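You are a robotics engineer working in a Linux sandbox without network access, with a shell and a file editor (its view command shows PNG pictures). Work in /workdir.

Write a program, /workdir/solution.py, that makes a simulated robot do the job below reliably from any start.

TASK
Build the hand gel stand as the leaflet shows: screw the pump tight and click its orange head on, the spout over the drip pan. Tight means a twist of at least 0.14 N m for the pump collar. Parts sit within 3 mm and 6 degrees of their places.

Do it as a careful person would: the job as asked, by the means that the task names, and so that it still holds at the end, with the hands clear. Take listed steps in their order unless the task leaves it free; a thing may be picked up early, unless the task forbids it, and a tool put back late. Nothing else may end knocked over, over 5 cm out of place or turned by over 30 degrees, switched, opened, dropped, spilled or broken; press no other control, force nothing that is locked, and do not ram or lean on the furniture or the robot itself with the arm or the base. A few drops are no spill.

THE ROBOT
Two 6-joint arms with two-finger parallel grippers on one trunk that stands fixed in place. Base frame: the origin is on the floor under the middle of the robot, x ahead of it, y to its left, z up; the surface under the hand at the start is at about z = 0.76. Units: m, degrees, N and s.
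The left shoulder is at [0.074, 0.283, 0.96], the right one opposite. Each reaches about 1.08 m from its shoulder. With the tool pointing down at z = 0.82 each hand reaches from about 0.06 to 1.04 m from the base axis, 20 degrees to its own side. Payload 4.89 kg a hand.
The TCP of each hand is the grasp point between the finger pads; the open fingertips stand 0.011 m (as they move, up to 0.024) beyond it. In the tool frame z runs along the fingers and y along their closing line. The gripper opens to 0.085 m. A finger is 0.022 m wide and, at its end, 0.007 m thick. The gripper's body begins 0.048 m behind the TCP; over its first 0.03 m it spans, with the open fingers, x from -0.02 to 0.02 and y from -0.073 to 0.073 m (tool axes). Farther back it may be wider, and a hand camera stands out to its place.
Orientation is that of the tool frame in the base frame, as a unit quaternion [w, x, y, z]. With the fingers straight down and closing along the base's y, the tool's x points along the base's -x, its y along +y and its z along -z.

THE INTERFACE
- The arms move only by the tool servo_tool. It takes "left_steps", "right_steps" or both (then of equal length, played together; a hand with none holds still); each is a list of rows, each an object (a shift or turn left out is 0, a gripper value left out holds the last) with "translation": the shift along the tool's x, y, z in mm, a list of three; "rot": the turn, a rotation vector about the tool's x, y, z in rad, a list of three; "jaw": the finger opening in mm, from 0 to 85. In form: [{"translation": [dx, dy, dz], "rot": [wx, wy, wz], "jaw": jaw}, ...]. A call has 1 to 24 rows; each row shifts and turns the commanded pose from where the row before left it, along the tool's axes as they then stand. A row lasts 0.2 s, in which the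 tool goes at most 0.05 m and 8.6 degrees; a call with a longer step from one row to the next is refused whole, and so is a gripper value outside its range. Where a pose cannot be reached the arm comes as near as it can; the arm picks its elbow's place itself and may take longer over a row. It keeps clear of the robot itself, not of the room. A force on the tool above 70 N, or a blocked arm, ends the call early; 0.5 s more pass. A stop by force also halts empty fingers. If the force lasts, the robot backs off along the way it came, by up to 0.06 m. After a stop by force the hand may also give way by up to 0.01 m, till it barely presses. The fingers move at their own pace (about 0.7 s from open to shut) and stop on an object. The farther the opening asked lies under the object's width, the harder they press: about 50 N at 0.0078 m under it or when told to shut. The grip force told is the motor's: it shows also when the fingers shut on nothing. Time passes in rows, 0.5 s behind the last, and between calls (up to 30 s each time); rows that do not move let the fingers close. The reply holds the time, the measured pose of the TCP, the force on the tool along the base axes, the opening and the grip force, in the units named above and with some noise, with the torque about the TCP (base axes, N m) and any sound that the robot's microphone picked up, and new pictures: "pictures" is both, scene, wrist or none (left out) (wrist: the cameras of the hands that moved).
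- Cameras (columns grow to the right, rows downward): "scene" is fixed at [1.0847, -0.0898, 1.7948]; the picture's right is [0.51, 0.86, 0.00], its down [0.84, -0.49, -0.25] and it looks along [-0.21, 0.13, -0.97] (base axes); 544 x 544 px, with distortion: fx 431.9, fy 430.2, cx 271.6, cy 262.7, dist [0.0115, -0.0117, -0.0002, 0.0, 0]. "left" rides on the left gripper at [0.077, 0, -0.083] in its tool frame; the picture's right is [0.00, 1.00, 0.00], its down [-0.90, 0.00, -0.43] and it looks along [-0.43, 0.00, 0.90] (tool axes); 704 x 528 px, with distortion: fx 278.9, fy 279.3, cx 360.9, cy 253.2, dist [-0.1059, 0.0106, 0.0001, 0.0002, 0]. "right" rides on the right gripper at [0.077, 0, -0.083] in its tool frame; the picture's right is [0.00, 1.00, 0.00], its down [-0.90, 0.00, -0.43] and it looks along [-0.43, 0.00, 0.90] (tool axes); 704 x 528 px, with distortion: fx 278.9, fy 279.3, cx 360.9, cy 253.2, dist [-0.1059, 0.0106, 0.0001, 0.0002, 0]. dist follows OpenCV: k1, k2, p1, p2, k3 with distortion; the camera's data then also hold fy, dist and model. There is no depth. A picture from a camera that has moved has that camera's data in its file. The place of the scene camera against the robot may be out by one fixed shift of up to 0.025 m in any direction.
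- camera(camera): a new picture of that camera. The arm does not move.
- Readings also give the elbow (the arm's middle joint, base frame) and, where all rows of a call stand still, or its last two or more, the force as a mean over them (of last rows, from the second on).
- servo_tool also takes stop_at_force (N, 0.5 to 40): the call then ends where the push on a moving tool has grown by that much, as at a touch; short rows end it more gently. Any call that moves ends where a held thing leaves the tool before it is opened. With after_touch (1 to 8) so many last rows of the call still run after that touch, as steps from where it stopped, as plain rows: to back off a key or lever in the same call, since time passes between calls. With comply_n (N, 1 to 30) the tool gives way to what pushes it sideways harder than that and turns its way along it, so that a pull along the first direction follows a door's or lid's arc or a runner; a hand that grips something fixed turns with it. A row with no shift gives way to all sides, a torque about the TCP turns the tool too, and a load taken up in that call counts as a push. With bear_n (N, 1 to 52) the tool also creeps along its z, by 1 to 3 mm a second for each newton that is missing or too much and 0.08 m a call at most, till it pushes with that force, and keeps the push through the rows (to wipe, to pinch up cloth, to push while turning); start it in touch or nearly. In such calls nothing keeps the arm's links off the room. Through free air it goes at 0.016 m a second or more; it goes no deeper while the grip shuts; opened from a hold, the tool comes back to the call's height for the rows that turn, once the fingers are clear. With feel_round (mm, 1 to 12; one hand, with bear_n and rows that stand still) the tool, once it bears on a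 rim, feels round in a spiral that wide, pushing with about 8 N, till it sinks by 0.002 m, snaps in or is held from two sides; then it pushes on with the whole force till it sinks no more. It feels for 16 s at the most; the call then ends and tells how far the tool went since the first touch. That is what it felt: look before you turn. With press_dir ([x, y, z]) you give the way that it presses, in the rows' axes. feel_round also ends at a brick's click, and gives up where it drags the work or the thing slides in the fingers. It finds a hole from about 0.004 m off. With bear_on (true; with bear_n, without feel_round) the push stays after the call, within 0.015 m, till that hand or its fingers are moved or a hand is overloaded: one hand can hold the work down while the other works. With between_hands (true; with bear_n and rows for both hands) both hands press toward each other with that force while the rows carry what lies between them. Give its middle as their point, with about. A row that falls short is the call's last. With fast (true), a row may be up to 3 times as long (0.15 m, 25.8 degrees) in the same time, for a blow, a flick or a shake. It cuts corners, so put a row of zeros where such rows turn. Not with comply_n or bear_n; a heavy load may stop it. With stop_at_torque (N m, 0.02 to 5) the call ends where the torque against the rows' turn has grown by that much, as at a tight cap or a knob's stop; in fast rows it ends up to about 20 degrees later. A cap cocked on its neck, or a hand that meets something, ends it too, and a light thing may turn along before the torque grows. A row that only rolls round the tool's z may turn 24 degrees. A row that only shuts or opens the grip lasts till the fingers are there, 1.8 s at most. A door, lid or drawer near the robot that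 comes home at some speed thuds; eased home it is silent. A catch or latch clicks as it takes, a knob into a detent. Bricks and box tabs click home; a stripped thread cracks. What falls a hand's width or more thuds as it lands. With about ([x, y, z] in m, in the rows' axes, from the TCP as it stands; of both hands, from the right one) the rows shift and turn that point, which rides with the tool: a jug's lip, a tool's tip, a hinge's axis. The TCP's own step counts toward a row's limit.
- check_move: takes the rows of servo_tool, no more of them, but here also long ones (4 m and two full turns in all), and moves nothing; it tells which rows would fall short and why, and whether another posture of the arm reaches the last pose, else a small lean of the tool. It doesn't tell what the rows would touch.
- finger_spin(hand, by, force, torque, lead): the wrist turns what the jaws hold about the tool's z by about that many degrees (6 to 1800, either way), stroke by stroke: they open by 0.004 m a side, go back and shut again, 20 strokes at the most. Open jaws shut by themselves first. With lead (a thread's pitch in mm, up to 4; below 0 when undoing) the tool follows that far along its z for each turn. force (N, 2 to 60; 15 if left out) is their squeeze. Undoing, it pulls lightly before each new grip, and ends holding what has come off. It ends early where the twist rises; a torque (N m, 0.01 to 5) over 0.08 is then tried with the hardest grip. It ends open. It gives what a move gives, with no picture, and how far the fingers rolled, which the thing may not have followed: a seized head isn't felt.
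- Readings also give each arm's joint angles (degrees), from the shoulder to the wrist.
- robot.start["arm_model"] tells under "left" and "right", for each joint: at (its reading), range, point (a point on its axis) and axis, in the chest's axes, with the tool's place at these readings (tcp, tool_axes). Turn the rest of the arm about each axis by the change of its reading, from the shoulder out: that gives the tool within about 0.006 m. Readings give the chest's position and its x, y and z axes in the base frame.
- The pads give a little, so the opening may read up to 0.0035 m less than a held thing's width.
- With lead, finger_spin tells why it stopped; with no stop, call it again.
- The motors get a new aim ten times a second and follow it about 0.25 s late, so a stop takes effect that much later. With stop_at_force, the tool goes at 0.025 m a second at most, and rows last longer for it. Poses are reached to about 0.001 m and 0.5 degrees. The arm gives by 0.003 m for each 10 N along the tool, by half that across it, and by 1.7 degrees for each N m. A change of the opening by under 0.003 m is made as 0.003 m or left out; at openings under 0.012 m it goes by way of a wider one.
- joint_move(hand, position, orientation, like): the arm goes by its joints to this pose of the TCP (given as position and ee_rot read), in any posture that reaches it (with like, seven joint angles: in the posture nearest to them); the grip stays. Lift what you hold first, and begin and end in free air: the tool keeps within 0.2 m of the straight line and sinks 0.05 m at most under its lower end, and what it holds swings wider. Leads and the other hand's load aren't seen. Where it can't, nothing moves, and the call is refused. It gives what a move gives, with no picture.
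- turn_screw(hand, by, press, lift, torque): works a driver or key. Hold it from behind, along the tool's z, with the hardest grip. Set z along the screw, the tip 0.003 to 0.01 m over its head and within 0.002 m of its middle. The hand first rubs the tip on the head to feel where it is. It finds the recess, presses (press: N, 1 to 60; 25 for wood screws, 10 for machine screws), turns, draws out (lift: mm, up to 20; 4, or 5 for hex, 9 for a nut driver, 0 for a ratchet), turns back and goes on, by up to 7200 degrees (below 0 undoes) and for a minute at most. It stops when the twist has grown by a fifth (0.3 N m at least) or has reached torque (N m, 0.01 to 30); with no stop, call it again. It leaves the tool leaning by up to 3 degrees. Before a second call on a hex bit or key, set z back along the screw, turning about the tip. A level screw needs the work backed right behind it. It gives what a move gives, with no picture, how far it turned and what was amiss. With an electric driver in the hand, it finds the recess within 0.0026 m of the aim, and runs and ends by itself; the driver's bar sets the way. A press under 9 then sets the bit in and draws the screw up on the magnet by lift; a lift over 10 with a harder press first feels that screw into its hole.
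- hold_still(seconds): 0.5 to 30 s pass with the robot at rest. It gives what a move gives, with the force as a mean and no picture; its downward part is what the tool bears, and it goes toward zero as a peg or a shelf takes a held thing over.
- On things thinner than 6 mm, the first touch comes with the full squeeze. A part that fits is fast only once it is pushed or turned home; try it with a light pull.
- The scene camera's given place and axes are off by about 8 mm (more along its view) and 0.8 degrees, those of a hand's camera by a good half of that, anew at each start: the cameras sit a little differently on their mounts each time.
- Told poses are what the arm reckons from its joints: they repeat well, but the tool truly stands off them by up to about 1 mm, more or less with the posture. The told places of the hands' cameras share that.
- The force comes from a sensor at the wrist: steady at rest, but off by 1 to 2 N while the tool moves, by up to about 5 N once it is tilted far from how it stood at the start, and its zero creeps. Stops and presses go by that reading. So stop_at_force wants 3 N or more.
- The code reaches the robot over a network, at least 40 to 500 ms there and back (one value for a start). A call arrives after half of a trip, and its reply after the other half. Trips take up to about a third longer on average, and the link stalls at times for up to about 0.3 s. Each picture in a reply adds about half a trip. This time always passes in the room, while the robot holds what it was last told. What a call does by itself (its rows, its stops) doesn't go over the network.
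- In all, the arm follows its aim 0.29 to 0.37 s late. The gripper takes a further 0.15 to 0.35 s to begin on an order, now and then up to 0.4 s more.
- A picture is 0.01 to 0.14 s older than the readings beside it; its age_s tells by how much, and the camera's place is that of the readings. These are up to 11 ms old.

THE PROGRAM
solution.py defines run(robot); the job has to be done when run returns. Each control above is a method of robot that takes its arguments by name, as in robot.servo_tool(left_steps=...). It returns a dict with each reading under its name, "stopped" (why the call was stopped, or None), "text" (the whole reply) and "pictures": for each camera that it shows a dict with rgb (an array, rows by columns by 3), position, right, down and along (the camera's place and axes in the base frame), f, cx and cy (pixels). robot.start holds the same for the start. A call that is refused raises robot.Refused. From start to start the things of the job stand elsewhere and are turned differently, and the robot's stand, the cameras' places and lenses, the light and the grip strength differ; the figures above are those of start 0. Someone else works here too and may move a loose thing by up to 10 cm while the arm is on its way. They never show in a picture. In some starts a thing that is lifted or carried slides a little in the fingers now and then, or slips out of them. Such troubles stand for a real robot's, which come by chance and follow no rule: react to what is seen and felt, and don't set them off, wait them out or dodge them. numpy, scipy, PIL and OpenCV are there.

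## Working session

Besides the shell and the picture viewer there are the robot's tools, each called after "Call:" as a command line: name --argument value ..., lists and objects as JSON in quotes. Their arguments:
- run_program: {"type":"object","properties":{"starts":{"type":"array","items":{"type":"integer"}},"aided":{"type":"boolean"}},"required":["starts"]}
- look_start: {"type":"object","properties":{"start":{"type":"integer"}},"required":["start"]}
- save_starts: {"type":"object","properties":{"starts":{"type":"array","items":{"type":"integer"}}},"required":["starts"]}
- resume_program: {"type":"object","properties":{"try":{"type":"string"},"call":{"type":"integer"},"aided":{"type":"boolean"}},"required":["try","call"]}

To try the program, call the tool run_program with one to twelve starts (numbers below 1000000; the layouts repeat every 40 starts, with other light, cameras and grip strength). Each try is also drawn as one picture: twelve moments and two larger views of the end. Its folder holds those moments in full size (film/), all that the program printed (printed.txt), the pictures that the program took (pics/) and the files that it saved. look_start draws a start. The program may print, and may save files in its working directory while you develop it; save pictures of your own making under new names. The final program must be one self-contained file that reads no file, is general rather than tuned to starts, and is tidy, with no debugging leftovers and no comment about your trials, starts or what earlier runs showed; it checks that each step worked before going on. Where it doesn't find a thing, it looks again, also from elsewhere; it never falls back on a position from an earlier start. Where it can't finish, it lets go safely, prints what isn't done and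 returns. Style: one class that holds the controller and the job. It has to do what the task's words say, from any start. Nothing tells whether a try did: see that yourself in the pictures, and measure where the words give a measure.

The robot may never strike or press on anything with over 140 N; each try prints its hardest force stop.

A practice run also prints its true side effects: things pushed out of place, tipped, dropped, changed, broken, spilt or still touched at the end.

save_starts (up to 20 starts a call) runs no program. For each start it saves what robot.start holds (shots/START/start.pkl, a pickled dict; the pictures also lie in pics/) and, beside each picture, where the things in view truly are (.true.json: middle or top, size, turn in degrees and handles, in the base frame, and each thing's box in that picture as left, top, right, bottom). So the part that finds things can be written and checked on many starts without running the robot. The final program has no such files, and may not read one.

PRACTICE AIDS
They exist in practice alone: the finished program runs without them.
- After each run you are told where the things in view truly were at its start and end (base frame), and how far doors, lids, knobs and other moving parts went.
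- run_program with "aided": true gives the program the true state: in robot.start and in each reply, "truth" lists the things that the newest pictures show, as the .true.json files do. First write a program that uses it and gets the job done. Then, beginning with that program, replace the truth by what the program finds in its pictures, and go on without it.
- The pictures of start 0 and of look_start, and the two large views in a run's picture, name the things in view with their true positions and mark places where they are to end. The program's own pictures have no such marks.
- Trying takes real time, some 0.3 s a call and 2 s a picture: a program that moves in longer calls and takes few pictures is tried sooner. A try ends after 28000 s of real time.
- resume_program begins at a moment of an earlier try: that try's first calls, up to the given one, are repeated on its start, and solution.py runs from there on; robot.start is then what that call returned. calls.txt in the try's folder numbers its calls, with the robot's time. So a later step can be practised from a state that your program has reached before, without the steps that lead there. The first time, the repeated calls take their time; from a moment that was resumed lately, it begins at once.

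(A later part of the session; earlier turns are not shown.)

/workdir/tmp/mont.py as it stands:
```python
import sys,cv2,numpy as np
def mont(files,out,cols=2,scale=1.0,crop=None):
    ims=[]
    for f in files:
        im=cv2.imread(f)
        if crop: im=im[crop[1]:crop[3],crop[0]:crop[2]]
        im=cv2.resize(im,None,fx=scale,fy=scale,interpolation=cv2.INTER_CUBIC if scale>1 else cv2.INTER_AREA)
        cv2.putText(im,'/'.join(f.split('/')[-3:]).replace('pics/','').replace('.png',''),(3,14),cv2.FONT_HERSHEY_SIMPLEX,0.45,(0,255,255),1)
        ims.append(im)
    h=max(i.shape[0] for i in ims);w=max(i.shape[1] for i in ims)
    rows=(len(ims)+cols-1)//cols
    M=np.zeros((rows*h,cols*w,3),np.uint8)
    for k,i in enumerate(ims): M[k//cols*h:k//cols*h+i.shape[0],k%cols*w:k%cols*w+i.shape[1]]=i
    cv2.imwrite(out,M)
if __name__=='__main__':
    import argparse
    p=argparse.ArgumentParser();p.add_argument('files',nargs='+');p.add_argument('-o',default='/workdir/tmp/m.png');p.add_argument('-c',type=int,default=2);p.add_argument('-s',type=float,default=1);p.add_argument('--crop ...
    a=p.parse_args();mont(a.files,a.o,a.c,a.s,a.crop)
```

Call:
look_start --start 3

```text
clock: 0.0
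left_position: [0.5795, 0.2758, 1.0473]
left_ee_rot: [-0.001, 0.0, 1.0, 0.0]
left_wrist_force: [0.0, 0.0, 0.0]
left_ft_torque: [0.0, 0.0, 0.0]
left_finger_gap: 0.0852
left_finger_force: 0.0
left_joint angles: [1.1, 5.6, 0.0, 98.2, 103.7, 90.0, 1.1]
left_elbow: [0.101, 0.412, 1.383]
right_position: [0.5438, -0.1388, 1.0418]
right_ee_rot: [0.001, 0.001, 1.0, 0.0]
right_wrist_force: [0.0, 0.0, 0.0]
right_ft_torque: [0.0, 0.0, 0.0]
right_finger_gap: 0.0852
right_finger_force: 0.1
right_joint angles: [16.3, 8.6, 0.0, 95.7, 104.3, 90.0, 16.4]
right_elbow: [0.1189, -0.3959, 1.38]
chest position: [-0.0, -0.0001, 0.9602]
chest axes: [[1.0, -0.0002, 0.0], [0.0002, 1.0, 0.0], [0.0, 0.0, 1.0]]
pictures: runs/003_start3/pics/000_scene.png, runs/003_start3/pics/000_right.png, runs/003_start3/pics/000_left.png
```

View /workdir/runs/003_start3/pics/000_scene.png

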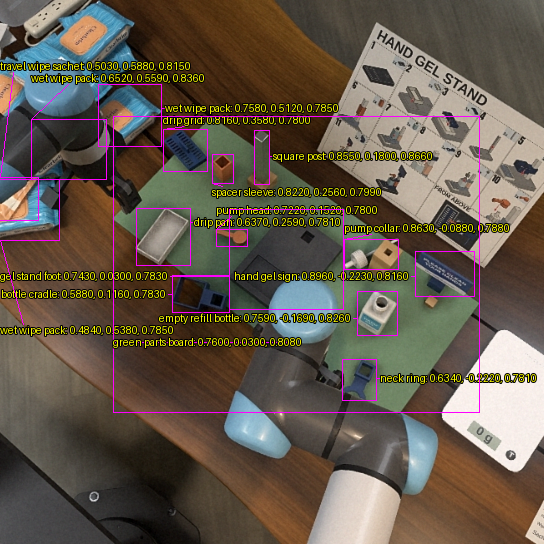

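```bash
cd /workdir; python3 tmp/mont.py shots/{8,9,14,20,21,22,25,26,29,35,37,39}/pics/000_scene.png -c 4 -s 0.9 -o tmp/m1.png
```

```text
(no output)
```

View /workdir/tmp/m1.png

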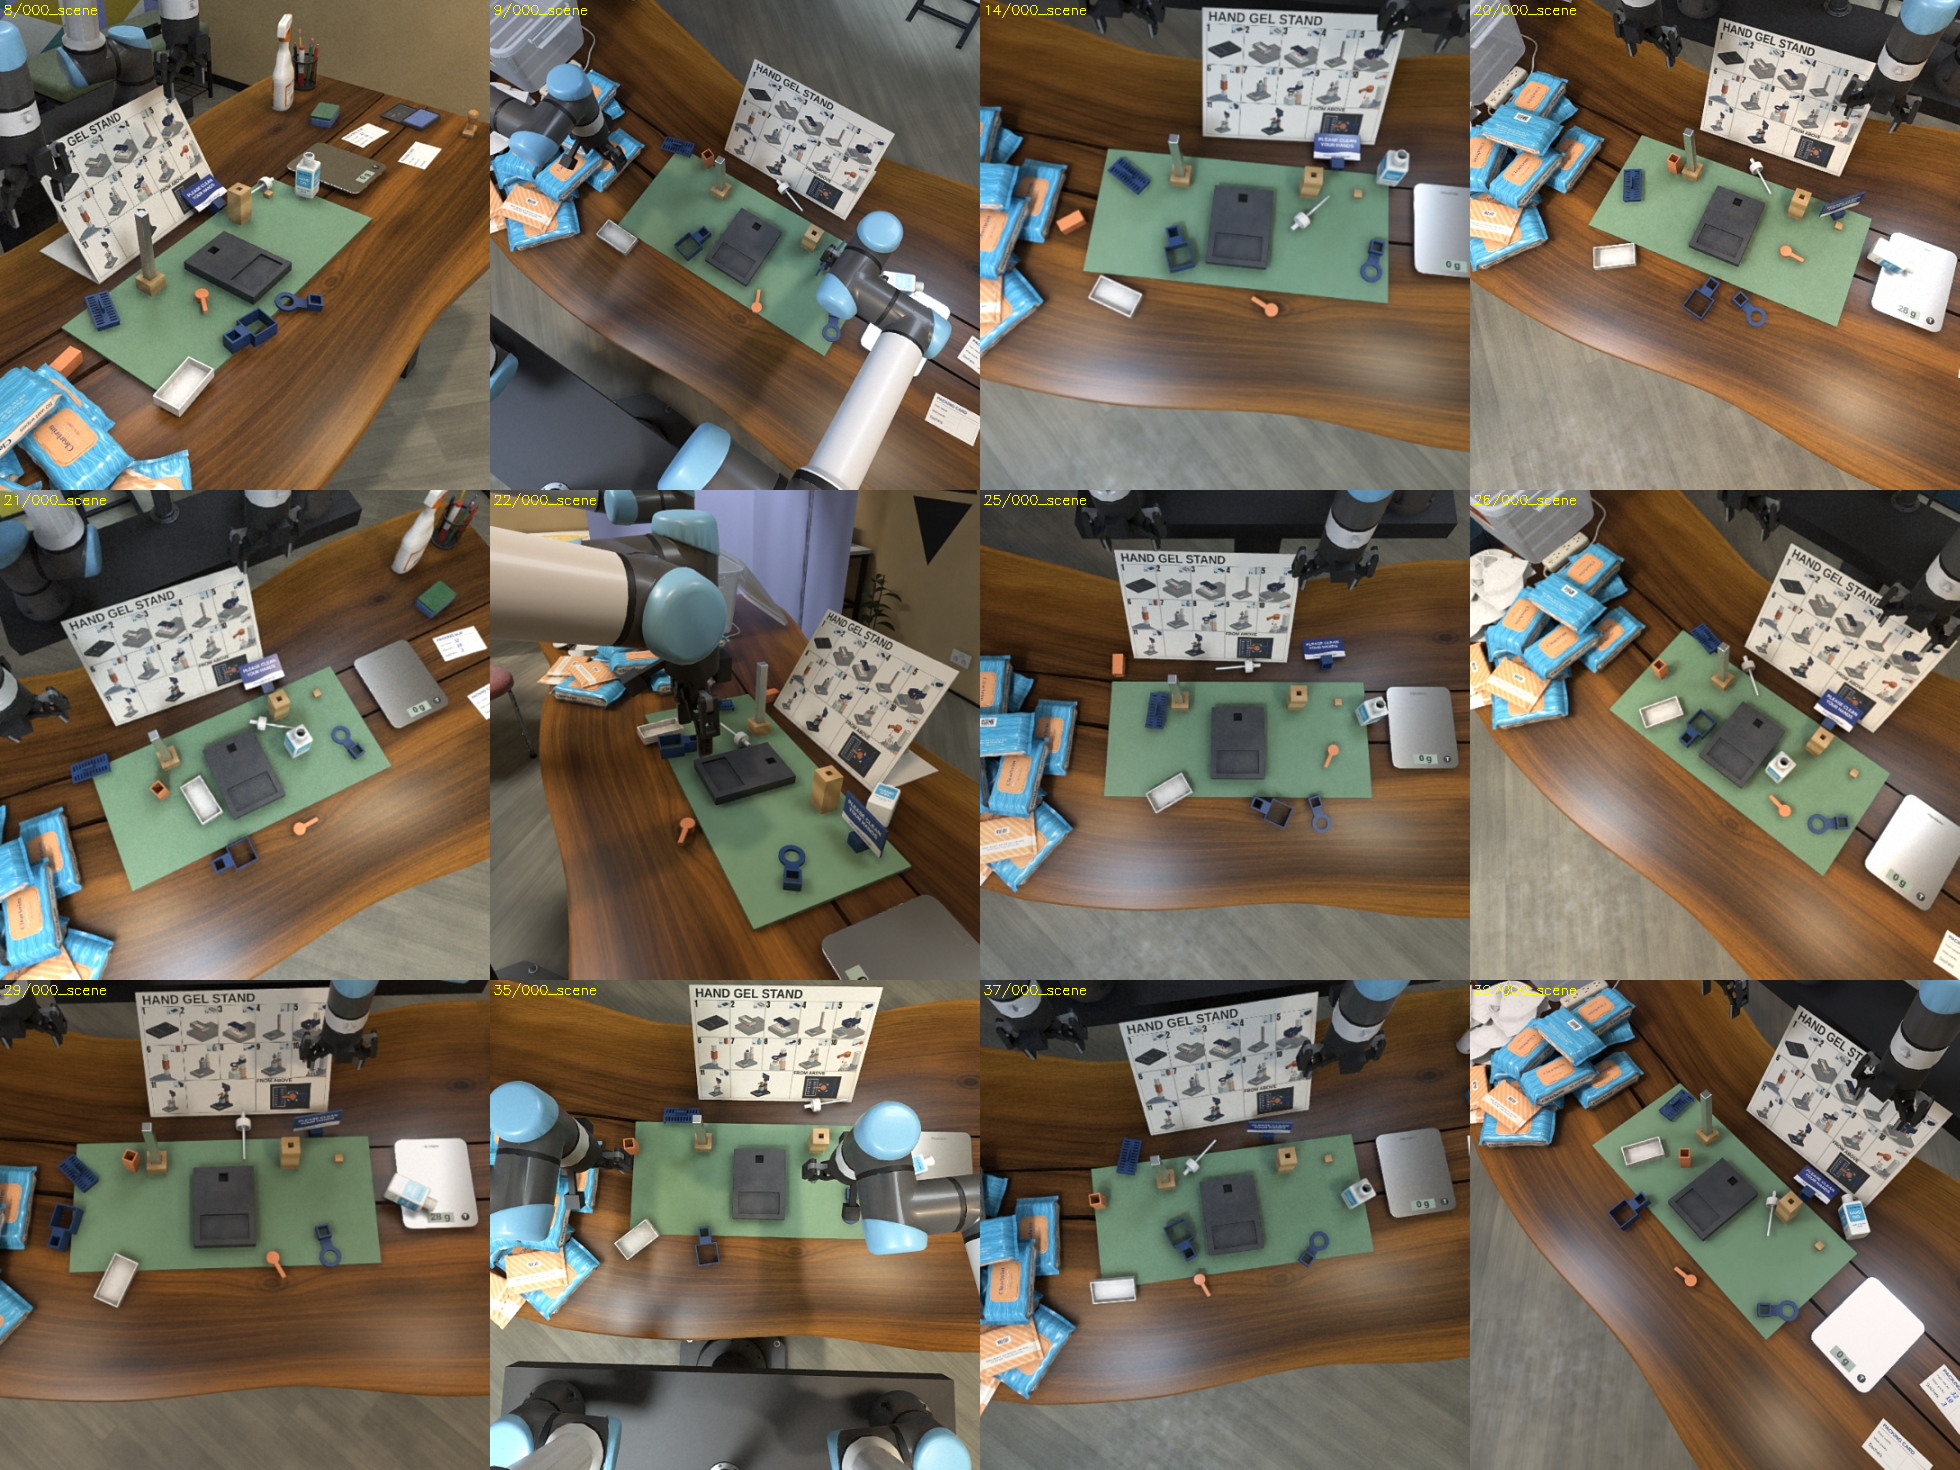

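```bash
cd /workdir; mkdir -p dev; cat > dev/exlib.py <<'E'
import numpy as np, pickle, time
from scipy.spatial.transform import Rotation as Ro
def Rq(q): return Ro.from_quat([q[1],q[2],q[3],q[0]]).as_matrix()
def unit(v): v=np.array(v,float); return v/np.linalg.norm(v)
def frame(z,x):
    z=unit(z); x=np.array(x,float); x=unit(x-z*(x@z)); return np.c_[x,np.cross(z,x),z]
CAMP=np.array([0.077,0,-0.083]); CAMA=unit([-0.43,0,0.903]); CAMD=unit([-0.903,0,-0.43])
CAMR=np.c_[[0,1,0],CAMD,CAMA]
def view(eye,target,down):
    a=unit(np.array(target)-np.array(eye)); d=np.array(down,float); d=unit(d-a*(a@d))
    R=np.c_[np.cross(d,a),d,a]@CAMR.T
    return np.array(eye)-R@CAMP,R
class X:
    def __init__(s,robot): s.r=robot; s.st=robot.start; s.shots=[]
    def pose(s,h): return np.array(s.st[h+'_position']),Rq(s.st[h+'_ee_rot'])
    def rows(s,h,p,R,jaw=None,step=0.045):
        p0,R0=s.pose(h); w=Ro.from_matrix(R0.T@R).as_rotvec()
        n=max(1,int(np.ceil(max(np.linalg.norm(p-p0)/step,np.linalg.norm(w)/0.145))))
        rows=[]
        for i in range(n):
            Ri=R0@Ro.from_rotvec(w*i/n).as_matrix()
            r={'translation':(Ri.T@(p-p0)/n*1000).tolist(),'rot':(w/n).tolist()}
            if jaw is not None: r['jaw']=jaw
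            rows.append(r)
        return rows
    def go(s,h,p,R=None,jaw=None,step=0.045,**kw):
        p=np.array(p,float)
        if R is None: R=s.pose(h)[1]
        rows=s.rows(h,p,R,jaw,step)
        for i in range(0,len(rows),24):
            s.st=s.r.servo_tool(**{h+'_steps':rows[i:i+24]},**kw)
        p1,R1=s.pose(h)
        print('go',h,p.round(4),'err',((p1-p)*1000).round(1),np.degrees(Ro.from_matrix(R1.T@R).magnitude()).round(2),s.st['stopped'],s.st[h+'_joint angles'],'t',s.st['clock'])
        return s.st
    def shot(s,c,tag=''):
        r=s.r.camera(camera=c); p=r['pictures'][c]; s.shots.append(dict(p,tag=tag,cam=c,st={k:v for k,v in s.st.items() if k not in('pictures','text')},truth=r.get('truth'))); return r
    def save(s,n='shots.pkl'): pickle.dump(s.shots,open(n,'wb'))
E
cat > mk.sh <<'E'
#!/bin/bash
cat dev/exlib.py $1 > solution.py
E
chmod +x mk.sh
cat > dev/e1.py <<'E'
def run(robot):
    import os,sys
    print(os.getcwd(), sys.version, os.cpu_count())
    x=X(robot)
    print(robot.start.get('truth'))
    # leaflet views with the right hand
    for eye,t in [((0.86,-0.05,1.12),(1.06,-0.05,0.90)),((0.92,0.06,1.06),(1.06,0.06,0.96)),((0.92,-0.04,1.06),(1.06,-0.04,0.96)),((0.92,-0.14,1.06),(1.06,-0.14,0.96)),
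                  ((0.89,-0.14,1.02),(1.02,-0.14,0.87)),((0.89,-0.04,1.02),(1.02,-0.04,0.87))]:
        p,R=view(eye,t,(0,0,-1))
        p,R=view(eye,t,(0,0,1)) if False else (p,R)
        print(p,R)
        print(robot.check_move(right_steps=[{'translation':(x.pose('right')[1].T@(p-x.pose('right')[0])*1000).tolist(),'rot':Ro.from_matrix(x.pose('right')[1].T@R).as_rotvec().tolist()}])['text'])
    for eye,t in [((0.80,-0.05,1.12),(1.06,-0.05,0.90)),((0.87,0.03,1.09),(1.06,0.03,0.97)),((0.87,-0.13,1.09),(1.06,-0.13,0.97)),((0.87,-0.13,1.07),(1.03,-0.13,0.90)),((0.87,0.0,1.07),(1.03,0.0,0.90))]:
        p,R=view(eye,t,(0,0,1))
        r=x.go('right',p,R)
        r=x.shot('right')
    print(x.st['text'])
    print(r['text'], r.keys())
    x.save()
E
./mk.sh dev/e1.py
```

```text
(no output)
```

Call:
run_program --starts '[3]' --aided true

```text
start 3: the program ran to its end; ended at 9 s after 16 calls; force stops 0; side effects: none; picture: runs/004_start3/film.png
truly, at the start (base frame, m): drip pan middle [0.637, 0.259, 0.781], turned -173.0 degrees; drip grid middle [0.816, 0.358, 0.78], turned -104.0 degrees; square post middle [0.855, 0.18, 0.866], turned -90.0 degrees; bottle cradle middle [0.588, 0.116, 0.783], turned -158.0 degrees; spacer sleeve middle [0.822, 0.256, 0.799], turned 82.0 degrees; empty refill bottle middle [0.759, -0.169, 0.826], turned -175.0 degrees; neck ring middle [0.634, -0.222, 0.781], turned -78.0 degrees; hand gel sign middle [0.896, -0.223, 0.816], turned -87.0 degrees; pump collar middle [0.863, -0.088, 0.788], turned -25.0 degrees; pump head middle [0.722, 0.152, 0.78], turned -158.0 degrees; wet wipe pack middle [0.652, 0.559, 0.836], turned -7.0 degrees; gel stand foot middle [0.743, 0.03, 0.783], turned -90.0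 degrees; wet wipe pack middle [0.484, 0.538, 0.785], turned -40.0 degrees; green parts board middle [0.76, 0.03, 0.808], turned -90.0 degrees; travel wipe sachet middle [0.503, 0.588, 0.815], turned -78.0 degrees; wet wipe pack middle [0.758, 0.512, 0.785], turned -4.0 degrees
truly, at the end (base frame, m): drip pan middle [0.637, 0.259, 0.781], turned -173.0 degrees; drip grid middle [0.816, 0.358, 0.78], turned -104.0 degrees; square post middle [0.855, 0.18, 0.866], turned -90.0 degrees; bottle cradle middle [0.588, 0.116, 0.783], turned -158.0 degrees; spacer sleeve middle [0.822, 0.256, 0.799], turned 82.0 degrees; empty refill bottle middle [0.759, -0.169, 0.826], turned -175.0 degrees; neck ring middle [0.634, -0.222, 0.781], turned -78.0 degrees; hand gel sign middle [0.896, -0.223, 0.816], turned -87.0 degrees; pump collar middle [0.863, -0.088, 0.788], turned -25.0 degrees; pump head middle [0.722, 0.152, 0.78], turned -158.0 degrees; gel stand leaflet middle [1.084, -0.069, 0.893], turned -91.0 degrees; green parts board middle [0.76, 0.03, 0.808], turned -90.0 degrees; gel stand foot middle [0.743, 0.03, 0.783], turned -90.0 degrees; wet wipe pack middle [0.652, 0.559, 0.836], turned -7.0 degrees; wet wipe pack middle [0.484, 0.538, 0.785], turned -40.0 degrees; travel wipe sachet middle [0.503, 0.588, 0.815], turned -78.0 degrees
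 0.17492567  0.          0.98458164]
 [ 0.         -1.          0.        ]
 [ 0.98458164  0.         -0.17492567]]
right hand would fall short: row 1 (row 1: joint 6 at its end (1 is at the shoulder); short by 0.014 m and 8.0 degrees; another posture of the arm reaches the last pose)
[ 0.93519088 -0.14        0.91619353] [[ 0.40070521  0.          0.91620704]
 [ 0.         -1.          0.        ]
 [ 0.91620704  0.         -0.40070521]]
right hand would fall short: row 1 (row 1: joint 6 at its end (1 is at the shoulder); short by 0.019 m and 10.0 degrees; another posture of the arm reaches the last pose)
[ 0.93519088 -0.04        0.91619353] [[ 0.40070521  0.          0.91620704]
 [ 0.         -1.          0.        ]
 [ 0.91620704  0.         -0.40070521]]
right hand would fall short: row 1 (row 1: joint 6 at its end (1 is at the shoulder); short by 0.027 m and 14.0 degrees; another posture of the arm reaches the last pose)
go right [ 0.9043 -0.05    1.076 ] err [-0.5  0.7  0.7] 0.31 None [17.2, 53.1, 0.0, 30.6, 106.7, 96.9, 15.7] t 3.2
go right [0.9794 0.03   1.0609] err [-37.7 -40.1   6.3] 3.66 None [19.3, 69.2, 0.0, 2.6, 98.9, 99.1, 16.9] t 4.7
go right [ 0.9794 -0.13    1.0609] err [-0.2  0.9  0.3] 0.33 None [11.0, 56.6, 0.0, 30.5, 118.8, 95.6, 9.3] t 6.2
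go right [ 0.9687 -0.13    1.0145] err [ 0.2 -0.6  0.7] 0.76 None [10.4, 69.6, 0.0, 4.9, 92.7, 93.3, 10.1] t 7.5
go right [0.9687 0.     1.0145] err [  -0.4 -128.3   -0.5] 0.66 None [10.6, 70.2, 0.0, 3.6, 91.9, 93.4, 10.3] t 8.6
clock: 8.6
left_position: [0.5794, 0.2759, 1.0473]
left_ee_rot: [-0.001, 0.0, 1.0, 0.0]
left_wrist_force: [-0.7, -0.2, 0.4]
left_ft_torque: [0.03, -0.12, 0.01]
left_finger_gap: 0.0852
left_finger_force: 0.0
left_joint angles: [1.1, 5.6, 0.0, 98.2, 103.7, 90.0, 1.1]
left_elbow: [0.1009, 0.4119, 1.383]
right_position: [0.9683, -0.1283, 1.014]
right_ee_rot: [0.16, 0.002, 0.987, 0.0]
right_wrist_force: [1.4, -0.5, -0.2]
right_ft_torque: [0.08, 0.17, 0.04]
right_finger_gap: 0.0852
right_finger_force: 0.0
right_joint angles: [10.6, 70.2, 0.0, 3.6, 91.9, 93.4, 10.3]
right_elbow: [0.4522, -0.34, 1.1041]
right hand out of reach, approached as far as the arm can: row 1 (row 1: joint 3 at its end (1 is at the shoulder); short by 0.041 m and 0.0 degrees)
right joints allow a turn about the tool's z of: [160.0, -180.0]
chest position: [-0.0, -0.0001, 0.9602]
chest axes: [[1.0, 0.0, 0.0], [0.0, 1.0, 0.0], [0.0, 0.0, 1.0]]
taken dict_keys(['stopped', 'text', 'taken', 'truth', 'pictures'])
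```

```bash
cd /workdir; ls runs/004_start3 runs/004_start3/pics; head -c 2500 runs/004_start3/printed.txt; cat runs/004_start3/calls.txt | cut -c1-200 | head -20; python3 tmp/mont.py runs/004_start3/pics/*right.png -c 3 -o tmp/m1.png -s 0.9
```

```text
runs/004_start3:
calls.txt
film
film.png
pics
printed.txt
shots.pkl
solution.py

runs/004_start3/pics:
000_left.json
000_left.png
000_right.json
000_right.png
000_scene.json
000_scene.png
008_right.json
008_right.png
010_right.json
010_right.png
013_right.json
013_right.png
015_right.json
015_right.png
017_right.json
017_right.png
/workdir/runs/004_start3 3.13.15 (main, Aug  5 2026, 12:25:43) [GCC 15.3.0] 2
[{'name': 'drip pan', 'centre': [0.637, 0.259, 0.781], 'size': [0.104, 0.056, 0.021], 'yaw': -173.0, 'tilt': 0, 'foot_top_z': [0.771, 0.792]}, {'name': 'drip grid', 'centre': [0.816, 0.358, 0.78], 'size': [0.096, 0.048, 0.029], 'yaw': -104.0, 'tilt': 7, 'foot_top_z': [0.76, 0.8]}, {'name': 'square post', 'centre': [0.855, 0.18, 0.866], 'size': [0.02, 0.02, 0.19], 'yaw': -90.0, 'tilt': 0, 'foot_top_z': [0.771, 0.961]}, {'name': 'bottle cradle', 'centre': [0.588, 0.116, 0.783], 'size': [0.056, 0.099, 0.03], 'yaw': -158.0, 'tilt': 11, 'foot_top_z': [0.76, 0.806]}, {'name': 'spacer sleeve', 'centre': [0.822, 0.256, 0.799], 'size': [0.028, 0.028, 0.056], 'yaw': 82.0, 'tilt': 0, 'foot_top_z': [0.771, 0.827]}, {'name': 'empty refill bottle', 'centre': [0.759, -0.169, 0.826], 'size': [0.048, 0.048, 0.111], 'yaw': -175.0, 'tilt': 0, 'foot_top_z': [0.771, 0.882]}, {'name': 'neck ring', 'centre': [0.634, -0.222, 0.781], 'size': [0.048, 0.095, 0.02], 'yaw': -78.0, 'tilt': 0, 'foot_top_z': [0.771, 0.791]}, {'name': 'hand gel sign', 'centre': [0.896, -0.223, 0.816], 'size': [0.11, 0.03, 0.09], 'yaw': -87.0, 'tilt': 0, 'foot_top_z':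 [0.771, 0.86]}, {'name': 'pump collar', 'centre': [0.863, -0.088, 0.788], 'size': [0.034, 0.034, 0.121], 'yaw': -25.0, 'tilt': 90, 'foot_top_z': [0.771, 0.805]}, {'name': 'pump head', 'centre': [0.722, 0.152, 0.78], 'size': [0.029, 0.064, 0.019], 'yaw': -158.0, 'tilt': 0, 'foot_top_z': [0.771, 0.79]}, {'name': 'wet wipe pack', 'centre': [0.652, 0.559, 0.836], 'size': [0.192, 0.1, 0.05], 'yaw': -7.0, 'tilt': 4, 'foot_top_z': [0.805, 0.866]}, {'name': 'gel stand foot', 'centre': [0.743, 0.03, 0.783], 'size': [0.136, 0.186, 0.024], 'yaw': -90.0, 'tilt': 0, 'foot_top_z': [0.771, 0.795]}, {'name': 'wet wipe pack', 'centre': [0.484, 0.538, 0.785], 'size': [0.192, 0.1, 0.05], 'yaw': -40.0, 'tilt': 0, 'foot_top_z': [0.76, 0.81]}, {'name': 'green parts board', 'centre': [0.76, 0.03, 0.808], 'size': [0.68, 0.31, 0.097], 'yaw': -90.0, 'tilt': 0, 'foot_top_z': [0.76, 0.857]}, {'name': 'travel wipe sachet', 'centre': [0.503, 0.588, 0.815], 'size': [0.144, 0.1, 0.012], 'yaw': -78.0, 'tilt': 180, 'foot_top_z': [0.809, 0.822]}, {'name': 'wet wipe pack', 'centre': [0.758, 0.512, 0.785], 'size': [0.192, 0.1, 0.05], 'yaw': -4.0, 'tilt': 0, 'foot_top_z': [0.76, 0.81]}]
[ 0.90764068 -0.05        1.01729476] [[ 0.37885806  0.          0.92545479]
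 [ 0.         -1.          0.        ]
 [1 0.1 s check_move
2 0.2 s check_move
3 0.4 s check_move
4 0.5 s check_move
5 0.6 s check_move
6 0.7 s check_move
7 3.2 s servo_tool
8 3.3 s camera
9 4.7 s servo_tool
10 4.8 s camera
11 6.2 s servo_tool
12 6.3 s camera
13 7.5 s servo_tool
14 7.6 s camera
15 8.6 s servo_tool
16 8.6 s camera
```

View /workdir/tmp/m1.png

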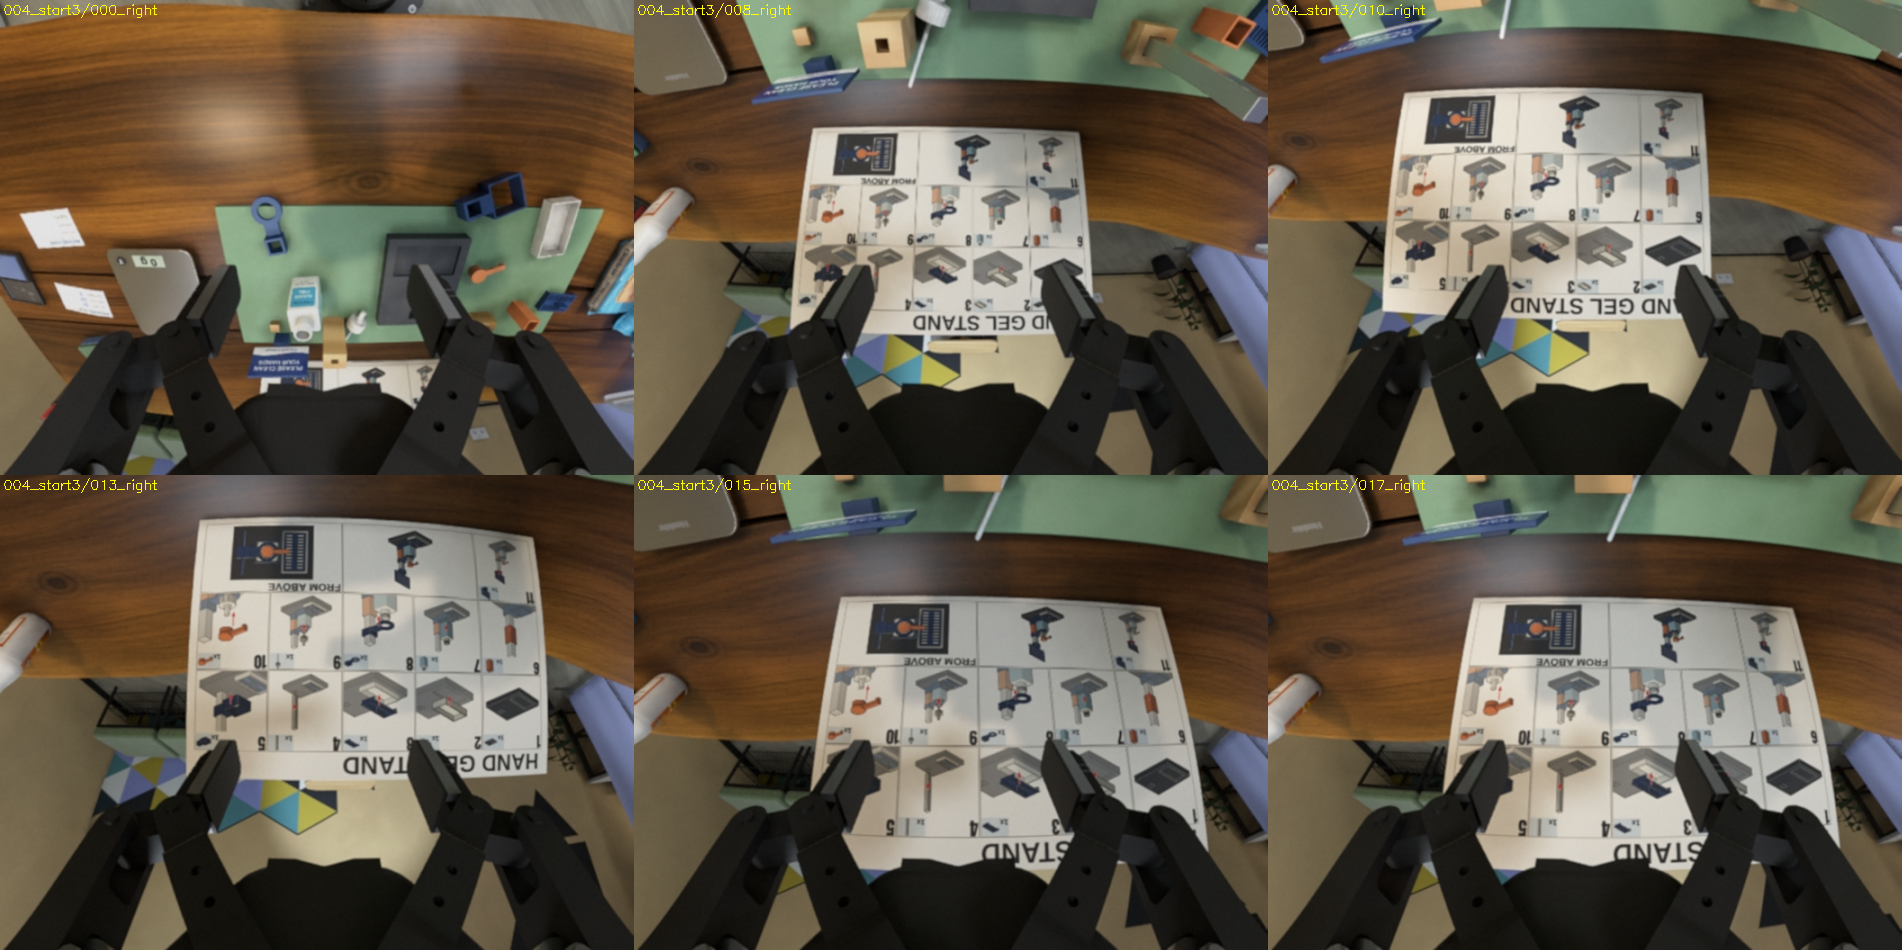

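```bash
cd /workdir; cat > dev/kin.py <<'E'
import numpy as np
LO=np.array([-170,-95,2,-66,-170,-175.]); HI=np.array([170,112,164,273,170,175.])
def ik(h,p,R):
    s=1. if h=='right' else -1.
    B=np.array([0.06,-s*0.42,0.96]); z=R[:,2]
    W=p-0.242*z-B; rho=np.hypot(W[0],W[1])
    psi=np.arctan2(W[1],W[0])-np.arcsin(s*0.134/rho)
    u=np.array([np.cos(psi),np.sin(psi),0]); v=np.array([-u[1],u[0],0])
    w=np.cross(z,v); n=np.linalg.norm(w); w/=n
    phi=np.arctan2(-w[2],w@u)
    P=W-0.1*w; a,hh=P@u,P[2]
    c=(a*a+hh*hh-0.425**2-0.392**2)/(2*0.425*0.392)
    if abs(c)>1: return None
    q3=np.arccos(c); q2=np.arctan2(a,hh)-np.arctan2(0.392*np.sin(q3),0.425+0.392*c)
    q5=np.arccos(s*z@v)
    x0=-w; y0=np.cross(z,x0)
    q6=s*np.arctan2(R[:,0]@y0,R[:,0]@x0)
    return np.degrees([s*psi,q2,q3,q2+q3-phi,q5,q6])
def ok(h,p,R):
    q=ik(h,p,R)
    return q is not None and (q>LO+4).all() and (q<HI-4).all() and q[4]>15
E
python3 - <<'E'
import sys,pickle; sys.path.insert(0,'/workdir/dev')
from kin import *; from exlib import *
for s in pickle.load(open('/workdir/runs/004_start3/shots.pkl','rb')):
    st=s['st']
    for h in ['left','right']:
        print(h,ik(h,np.array(st[h+'_position']),Rq(st[h+'_ee_rot'])).round(1),st[h+'_joint angles'])
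    R=Rq(st['right_ee_rot']); print((R.T@(s['position']-st['right_position'])).round(4),(R.T@s['along']).round(4),(R.T@s['right']).round(4))
E
```

```text
left [  1.1   5.6  98.2 103.8  90.    1.1] [1.1, 5.6, 0.0, 98.2, 103.8, 90.0, 1.1]
right [ 17.2  53.1  30.5 106.7  96.9  15.7] [17.2, 53.1, 0.0, 30.6, 106.7, 96.9, 15.7]
[ 0.0769 -0.0006 -0.0815] [-4.311e-01  5.000e-04  9.023e-01] [-8.e-04  1.e+00 -1.e-03]
left [  1.1   5.6  98.2 103.7  90.    1.1] [1.1, 5.6, 0.0, 98.2, 103.7, 90.0, 1.1]
right [19.3 68.7  3.6 99.5 99.1 17. ] [19.3, 69.2, 0.0, 2.6, 98.9, 99.1, 16.9]
[ 0.0768 -0.0003 -0.0827] [-4.298e-01  5.000e-04  9.030e-01] [ 3.e-04  1.e+00 -4.e-04]
left [  1.2   5.7  98.1 103.7  90.    1.2] [1.1, 5.6, 0.0, 98.2, 103.7, 90.0, 1.1]
right [ 11.   56.6  30.5 118.7  95.5   9.3] [11.0, 56.6, 0.0, 30.5, 118.8, 95.6, 9.3]
[ 0.0766 -0.0011 -0.0824] [-4.318e-01 -7.000e-04  9.019e-01] [-0.0016  1.      0.    ]
left [  1.1   5.5  98.2 103.8  90.    1.1] [1.1, 5.6, 0.0, 98.2, 103.8, 90.0, 1.1]
right [10.4 69.2  5.6 93.  93.3 10.1] [10.4, 69.6, 0.0, 4.9, 92.7, 93.3, 10.1]
[ 0.0768 -0.0003 -0.0818] [-4.290e-01  8.000e-04  9.033e-01] [-0.e+00  1.e+00 -9.e-04]
left [  1.1   5.7  98.1 103.7  90.    1.1] [1.1, 5.6, 0.0, 98.2, 103.7, 90.0, 1.1]
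right [10.6 69.7  4.7 92.5 93.4 10.3] [10.6, 70.2, 0.0, 3.6, 91.9, 93.4, 10.3]
[ 0.0766 -0.0005 -0.083 ] [-0.4301 -0.      0.9028] [-2.e-04  1.e+00 -1.e-04]
```

```bash
cd /workdir; cat >> dev/exlib.py <<'E'
import sys; sys.path.insert(0,'/workdir/dev')
from kin import ik, ok
def handpts(p,R):
    P=[[0,y,z] for y in(-.05,.05) for z in(0.012,-.02,-.05)]+[[0,y,z] for y in(-.06,0,.06) for z in(-.07,-.11)]+[[0,0,z] for z in(-.15,-.2,-.25)]+[[0.077,0,-.083],[0.07,0,-.11]]
    return p+np.array(P)@R.T
def clear(p,R,things,m=0.03):
    P=handpts(p,R)
    if P[:,2].min()<0.77+m: return False
    for t in things:
        if 'size' not in t or t['name']=='green parts board': continue
        c=np.array(t['centre']); top=t['foot_top_z'][1]
        if t['tilt']>30: r=np.linalg.norm(t['size'])/2; d=np.maximum(np.hypot(*(P-c)[:,:2].T)-r,0)
        else:
            a=np.radians(t['yaw']); Q=(P-c)[:,:2]@np.array([[np.cos(a),-np.sin(a)],[np.sin(a),np.cos(a)]])
            d=np.linalg.norm(np.maximum(abs(Q)-np.array(t['size'][:2])/2,0),axis=1)
        if np.hypot(d,np.maximum(P[:,2]-top,0)).min()<m: return False
    return True
def hop(x,h,p,R,z=1.12):
    p0,R0=x.pose(h)
    rows=[]
    def lift(p,R):
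        for zz in np.arange(z,p[2],-0.02):
            if ok(h,np.r_[p[:2],zz],R): return np.r_[p[:2],zz]
        return p
    x.go(h,lift(p0,R0),R0)
    q0=ik(h,*x.pose(h)); q1=ik(h,p,R)
    if abs(q0[5]-q1[5])>150:
        pm=(lift(p0,R0)+lift(p,R))/2; pm[0]=min(pm[0],0.75); x.go(h,pm,np.diag([-1,1,-1.]))
    x.go(h,lift(p,R),R); x.go(h,p,R)
    x.st=x.r.servo_tool(**{h+'_steps':[{}]*2})
E
cat > dev/e2.py <<'E'
def run(robot):
    x=X(robot)
    things=robot.start['truth']
    print([t['name'] for t in things])
    h='right'
    x.go('left',(0.45,0.5,1.15))
    p,R=view((0.72,-0.03,1.12),(0.98,-0.03,0.90),(0,0,1)); x.go(h,p,R); r=x.shot(h)
    L=[t for t in r['truth'] if 'leaflet' in t['name']][0]; print(L)
    c=np.array(L['centre']); a=np.radians(L['yaw']+90); f=np.array([np.cos(a),np.sin(a),0]); s=np.array([-f[1],f[0],0])
    up=np.array([0,0,0.891])+f*0.454; n=-f*0.891+np.array([0,0,0.454])
    o=c-f*0.0965; o[2]=0.76
    for u,v in [(0.22,0.04),(0.22,-0.06),(0.22,-0.15),(0.14,-0.15),(0.14,-0.06),(0.14,0.03),(0.06,0.03),(0.06,-0.1),(0.22,0.13),(0.14,0.13),(0.06,0.13)]:
        if v>0.1 and h=='right':
            x.go(h,(0.7,-0.15,1.15)); x.go(h,(0.5,-0.5,1.15),np.diag([-1,1,-1.])); h='left'; x.go(h,(0.8,0.2,1.15))
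        t=o+up*u+s*v
        for d in np.arange(0.14,0.3,0.01):
            done=False
            for lean in (0,0.2,0.4,0.6,0.8):
                eye=t+unit(n+up*lean)*d
                p,R=view(eye,t+up*0.02,(0,0,1))
                P=handpts(p,R)
                if ok(h,p,R) and ((P-o)@n).min()>0.02 and clear(p,R,[t for t in things if 'leaflet' not in t['name']],0.035): done=True;break
            if done: break
        print(u,v,d,lean,done)
        if done:
            p0,R0=x.pose(h)
            x.go(h,p0+[0,0,max(0,1.04-p0[2])]); x.go(h,np.r_[p[:2],max(p[2],1.04)],R) ; x.go(h,p,R); x.shot(h)
    x.save()
E
./mk.sh dev/e2.py
```

```text
(no output)
```

Call:
run_program --starts '[36]' --aided true

```text
start 36: the program ran to its end; ended at 59 s after 50 calls; force stops 0; side effects: gs post is still touched; picture: runs/005_start36/film.png
truly, at the start (base frame, m): drip pan middle [0.539, 0.224, 0.781], turned 94.0 degrees; drip grid middle [0.646, 0.206, 0.785], turned -152.0 degrees; square post middle [0.755, 0.18, 0.866], turned -90.0 degrees; bottle cradle middle [0.475, 0.056, 0.78], turned 16.0 degrees; spacer sleeve middle [0.792, 0.265, 0.799], turned -119.0 degrees; empty refill bottle middle [0.65, -0.12, 0.826], turned -86.0 degrees; neck ring middle [0.601, -0.227, 0.781], turned 129.0 degrees; hand gel sign middle [0.776, -0.167, 0.816], turned -172.0 degrees; pump collar middle [0.843, -0.05, 0.777], turned 108.0 degrees; pump head middle [0.523, -0.111, 0.78], turned 145.0 degrees; gel stand foot middle [0.643, 0.03, 0.783], turned -90.0 degrees; green parts board middle [0.66, 0.03, 0.808], turned -90.0 degrees; wet wipe pack middle [0.552, 0.559, 0.836], turned -7.0 degrees
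truly, at the end (base frame, m): drip pan middle [0.539, 0.224, 0.781], turned 94.0 degrees; drip grid middle [0.646, 0.206, 0.785], turned -152.0 degrees; square post middle [0.761, 0.174, 0.867], turned -90.0 degrees; bottle cradle middle [0.475, 0.056, 0.78], turned 16.0 degrees; spacer sleeve middle [0.792, 0.265, 0.799], turned -119.0 degrees; empty refill bottle middle [0.65, -0.12, 0.826], turned -86.0 degrees; neck ring middle [0.601, -0.227, 0.781], turned 129.0 degrees; hand gel sign middle [0.776, -0.167, 0.816], turned -172.0 degrees; pump collar middle [0.843, -0.05, 0.777], turned 108.0 degrees; pump head middle [0.523, -0.111, 0.78], turned 145.0 degrees; gel stand leaflet middle [1.003, -0.038, 0.893], turned -86.0 degrees; green parts board middle [0.66, 0.03, 0.808], turned -90.0 degrees; gel stand foot middle [0.643, 0.03, 0.783], turned -90.0 degrees; kitchen scale tare button middle [0.604, -0.505, 0.779], slid to -0.0 (shut 0.0, open 0.002); packing card middle [0.55, -0.66, 0.76], turned -86.0 degrees; kitchen scale middle [0.69, -0.45, 0.769], turned -90.0 degrees
truly, parts that move: kitchen scale tare button slides from 0 (shut) to 2 (open) mm: -0 at the start, -0 to -0 on the way, -0 at the end
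e
go right [ 0.9624 -0.1007  1.04  ] err [ 0.2 -0.1 -0.5] 0.15 None [13.0, 50.8, 0.0, 52.4, 148.1, 96.3, 6.6] t 25.9
go right [ 0.9565 -0.0112  1.04  ] err [-0.7 -0.2  0.5] 0.47 None [19.3, 56.4, 0.0, 41.8, 143.0, 100.6, 10.5] t 27.2
go right [ 0.9565 -0.0112  0.9454] err [ 0.4  0.8 -0.3] 0.2 None [19.4, 61.0, 0.0, 47.3, 153.0, 101.0, 10.9] t 28.6
0.06 0.03 0.14 0 True
go right [ 0.9569 -0.0104  1.04  ] err [-0.1 -0.8  0.2] 0.19 None [19.4, 56.7, 0.0, 41.3, 142.7, 101.0, 10.9] t 30.3
go right [ 0.9203 -0.0137  1.04  ] err [ 0.2  0.3 -0.4] 0.28 None [20.1, 50.7, 0.0, 52.8, 148.3, 101.5, 11.4] t 31.4
go right [ 0.9203 -0.0137  0.8741] err [ 0.2 -0.3  0.5] 0.14 None [20.1, 60.6, 0.0, 59.5, 164.7, 101.5, 11.4] t 33.0
0.06 -0.1 0.15000000000000002 0.2 True
go right [ 0.9205 -0.014   1.04  ] err [-0.4  0.5 -0.2] 0.19 None [20.1, 50.6, 0.0, 52.8, 148.0, 101.5, 11.5] t 34.9
go right [ 0.9334 -0.1431  1.04  ] err [ 0.4 -0.1  0.1] 0.31 None [10.1, 46.1, 0.0, 53.9, 133.4, 93.5, 5.0] t 36.4
go right [ 0.9334 -0.1431  0.8805] err [0.5 0.  0.3] 0.27 None [10.1, 54.2, 0.0, 63.8, 151.9, 93.4, 5.1] t 38.0
go right [ 0.7  -0.15  1.15] err [0.1 1.4 0.1] 0.16 None [13.8, 11.6, 0.0, 90.4, 135.9, 95.4, 8.2] t 40.7
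go right [ 0.5  -0.5   1.15] err [-0.8  0.7  0.8] 0.16 None [-27.7, -8.9, 0.0, 97.0, 88.1, 90.1, -27.7] t 43.3
go left [0.8  0.2  1.15] err [0.2 0.5 0. ] 0.11 None [6.5, 42.3, 0.0, 30.1, 72.5, 90.1, 6.5] t 46.4
0.22 0.13 0.14 0 True
go left [0.8002 0.2005 1.15  ] err [ 0.   0.1 -0.2] 0.16 None [6.5, 42.3, 0.0, 30.3, 72.6, 90.0, 6.5] t 47.4
go left [0.9858 0.0911 1.04  ] err [-0.4  0.2  1. ] 0.14 None [15.0, 56.7, 0.0, 41.1, 141.8, 103.5, 13.7] t 49.5
go left [0.9858 0.0911 1.0167] err [ 0.7 -0.2 -1. ] 0.3 None [15.1, 57.7, 0.0, 43.0, 144.9, 103.6, 13.7] t 50.5
0.14 0.13 0.14 0 True
go left [0.9865 0.0909 1.04  ] err [ 0.1 -0.1  0.4] 0.15 None [15.0, 56.9, 0.0, 40.8, 141.9, 103.6, 13.7] t 51.8
go left [0.9495 0.0886 1.04  ] err [-0.3  1.2 -0.4] 0.3 None [15.8, 50.7, 0.0, 52.6, 147.5, 104.0, 14.1] t 52.8
go left [0.9495 0.0886 0.9454] err [ 0.1 -0.7  0.3] 0.58 None [16.0, 55.8, 0.0, 57.1, 156.5, 104.4, 14.0] t 54.3
0.06 0.13 0.14 0 True
go left [0.9496 0.0879 1.04  ] err [-0.2  0.9 -0.9] 0.16 None [15.9, 51.0, 0.0, 51.9, 146.4, 104.3, 14.0] t 56.0
go left [0.9133 0.086  1.04  ] err [ 0.3 -0.4  1.1] 0.32 None [16.8, 45.8, 0.0, 61.4, 151.2, 104.5, 15.0] t 57.0
go left [0.9133 0.086  0.8741] err [-0.8  1.1  0.1] 0.19 None [16.8, 56.5, 0.0, 67.7, 167.9, 104.8, 14.8] t 58.7
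```

```bash
cd /workdir; cat > tmp/leaf.py <<'E'
import pickle,numpy as np,cv2
S=pickle.load(open('runs/005_start36/shots.pkl','rb'))
c=np.array([1.003,-0.038,0.893]); a=np.radians(-86+90); f=np.array([np.cos(a),np.sin(a),0]); s=np.array([-f[1],f[0],0])
up=np.array([0,0,0.891])+f*0.454; o=c-f*0.0965; o[2]=0.76
res=0.00022
V,U=np.meshgrid(np.arange(0.215,-0.215,-res),np.arange(0.30,0,-res))
P=o+U[...,None]*up+V[...,None]*s
best=np.zeros(U.shape); out=np.zeros(U.shape+(3,),np.uint8)
for p in S[1:]:
    Q=(P-p['position'])@np.c_[p['right'],p['down'],p['along']]
    x,y=Q[...,0]/Q[...,2],Q[...,1]/Q[...,2]; r2=x*x+y*y; k=1+p['dist'][0]*r2+p['dist'][1]*r2*r2
    u=(p['f']*x*k+p['cx']).astype('f4'); v=(p['fy']*y*k+p['cy']).astype('f4')
    w=np.where((v<290)&(v>0)&(u>0)&(u<700)&(r2<1.5),1/np.linalg.norm(Q,axis=2),0)
    im=cv2.remap(p['rgb'],u,v,cv2.INTER_CUBIC); m=w>best; out[m]=im[m]; best[m]=w[m]
cv2.imwrite('tmp/leaf.png',out[...,::-1])
E
python3 tmp/leaf.py
```

```text
(no output)
```

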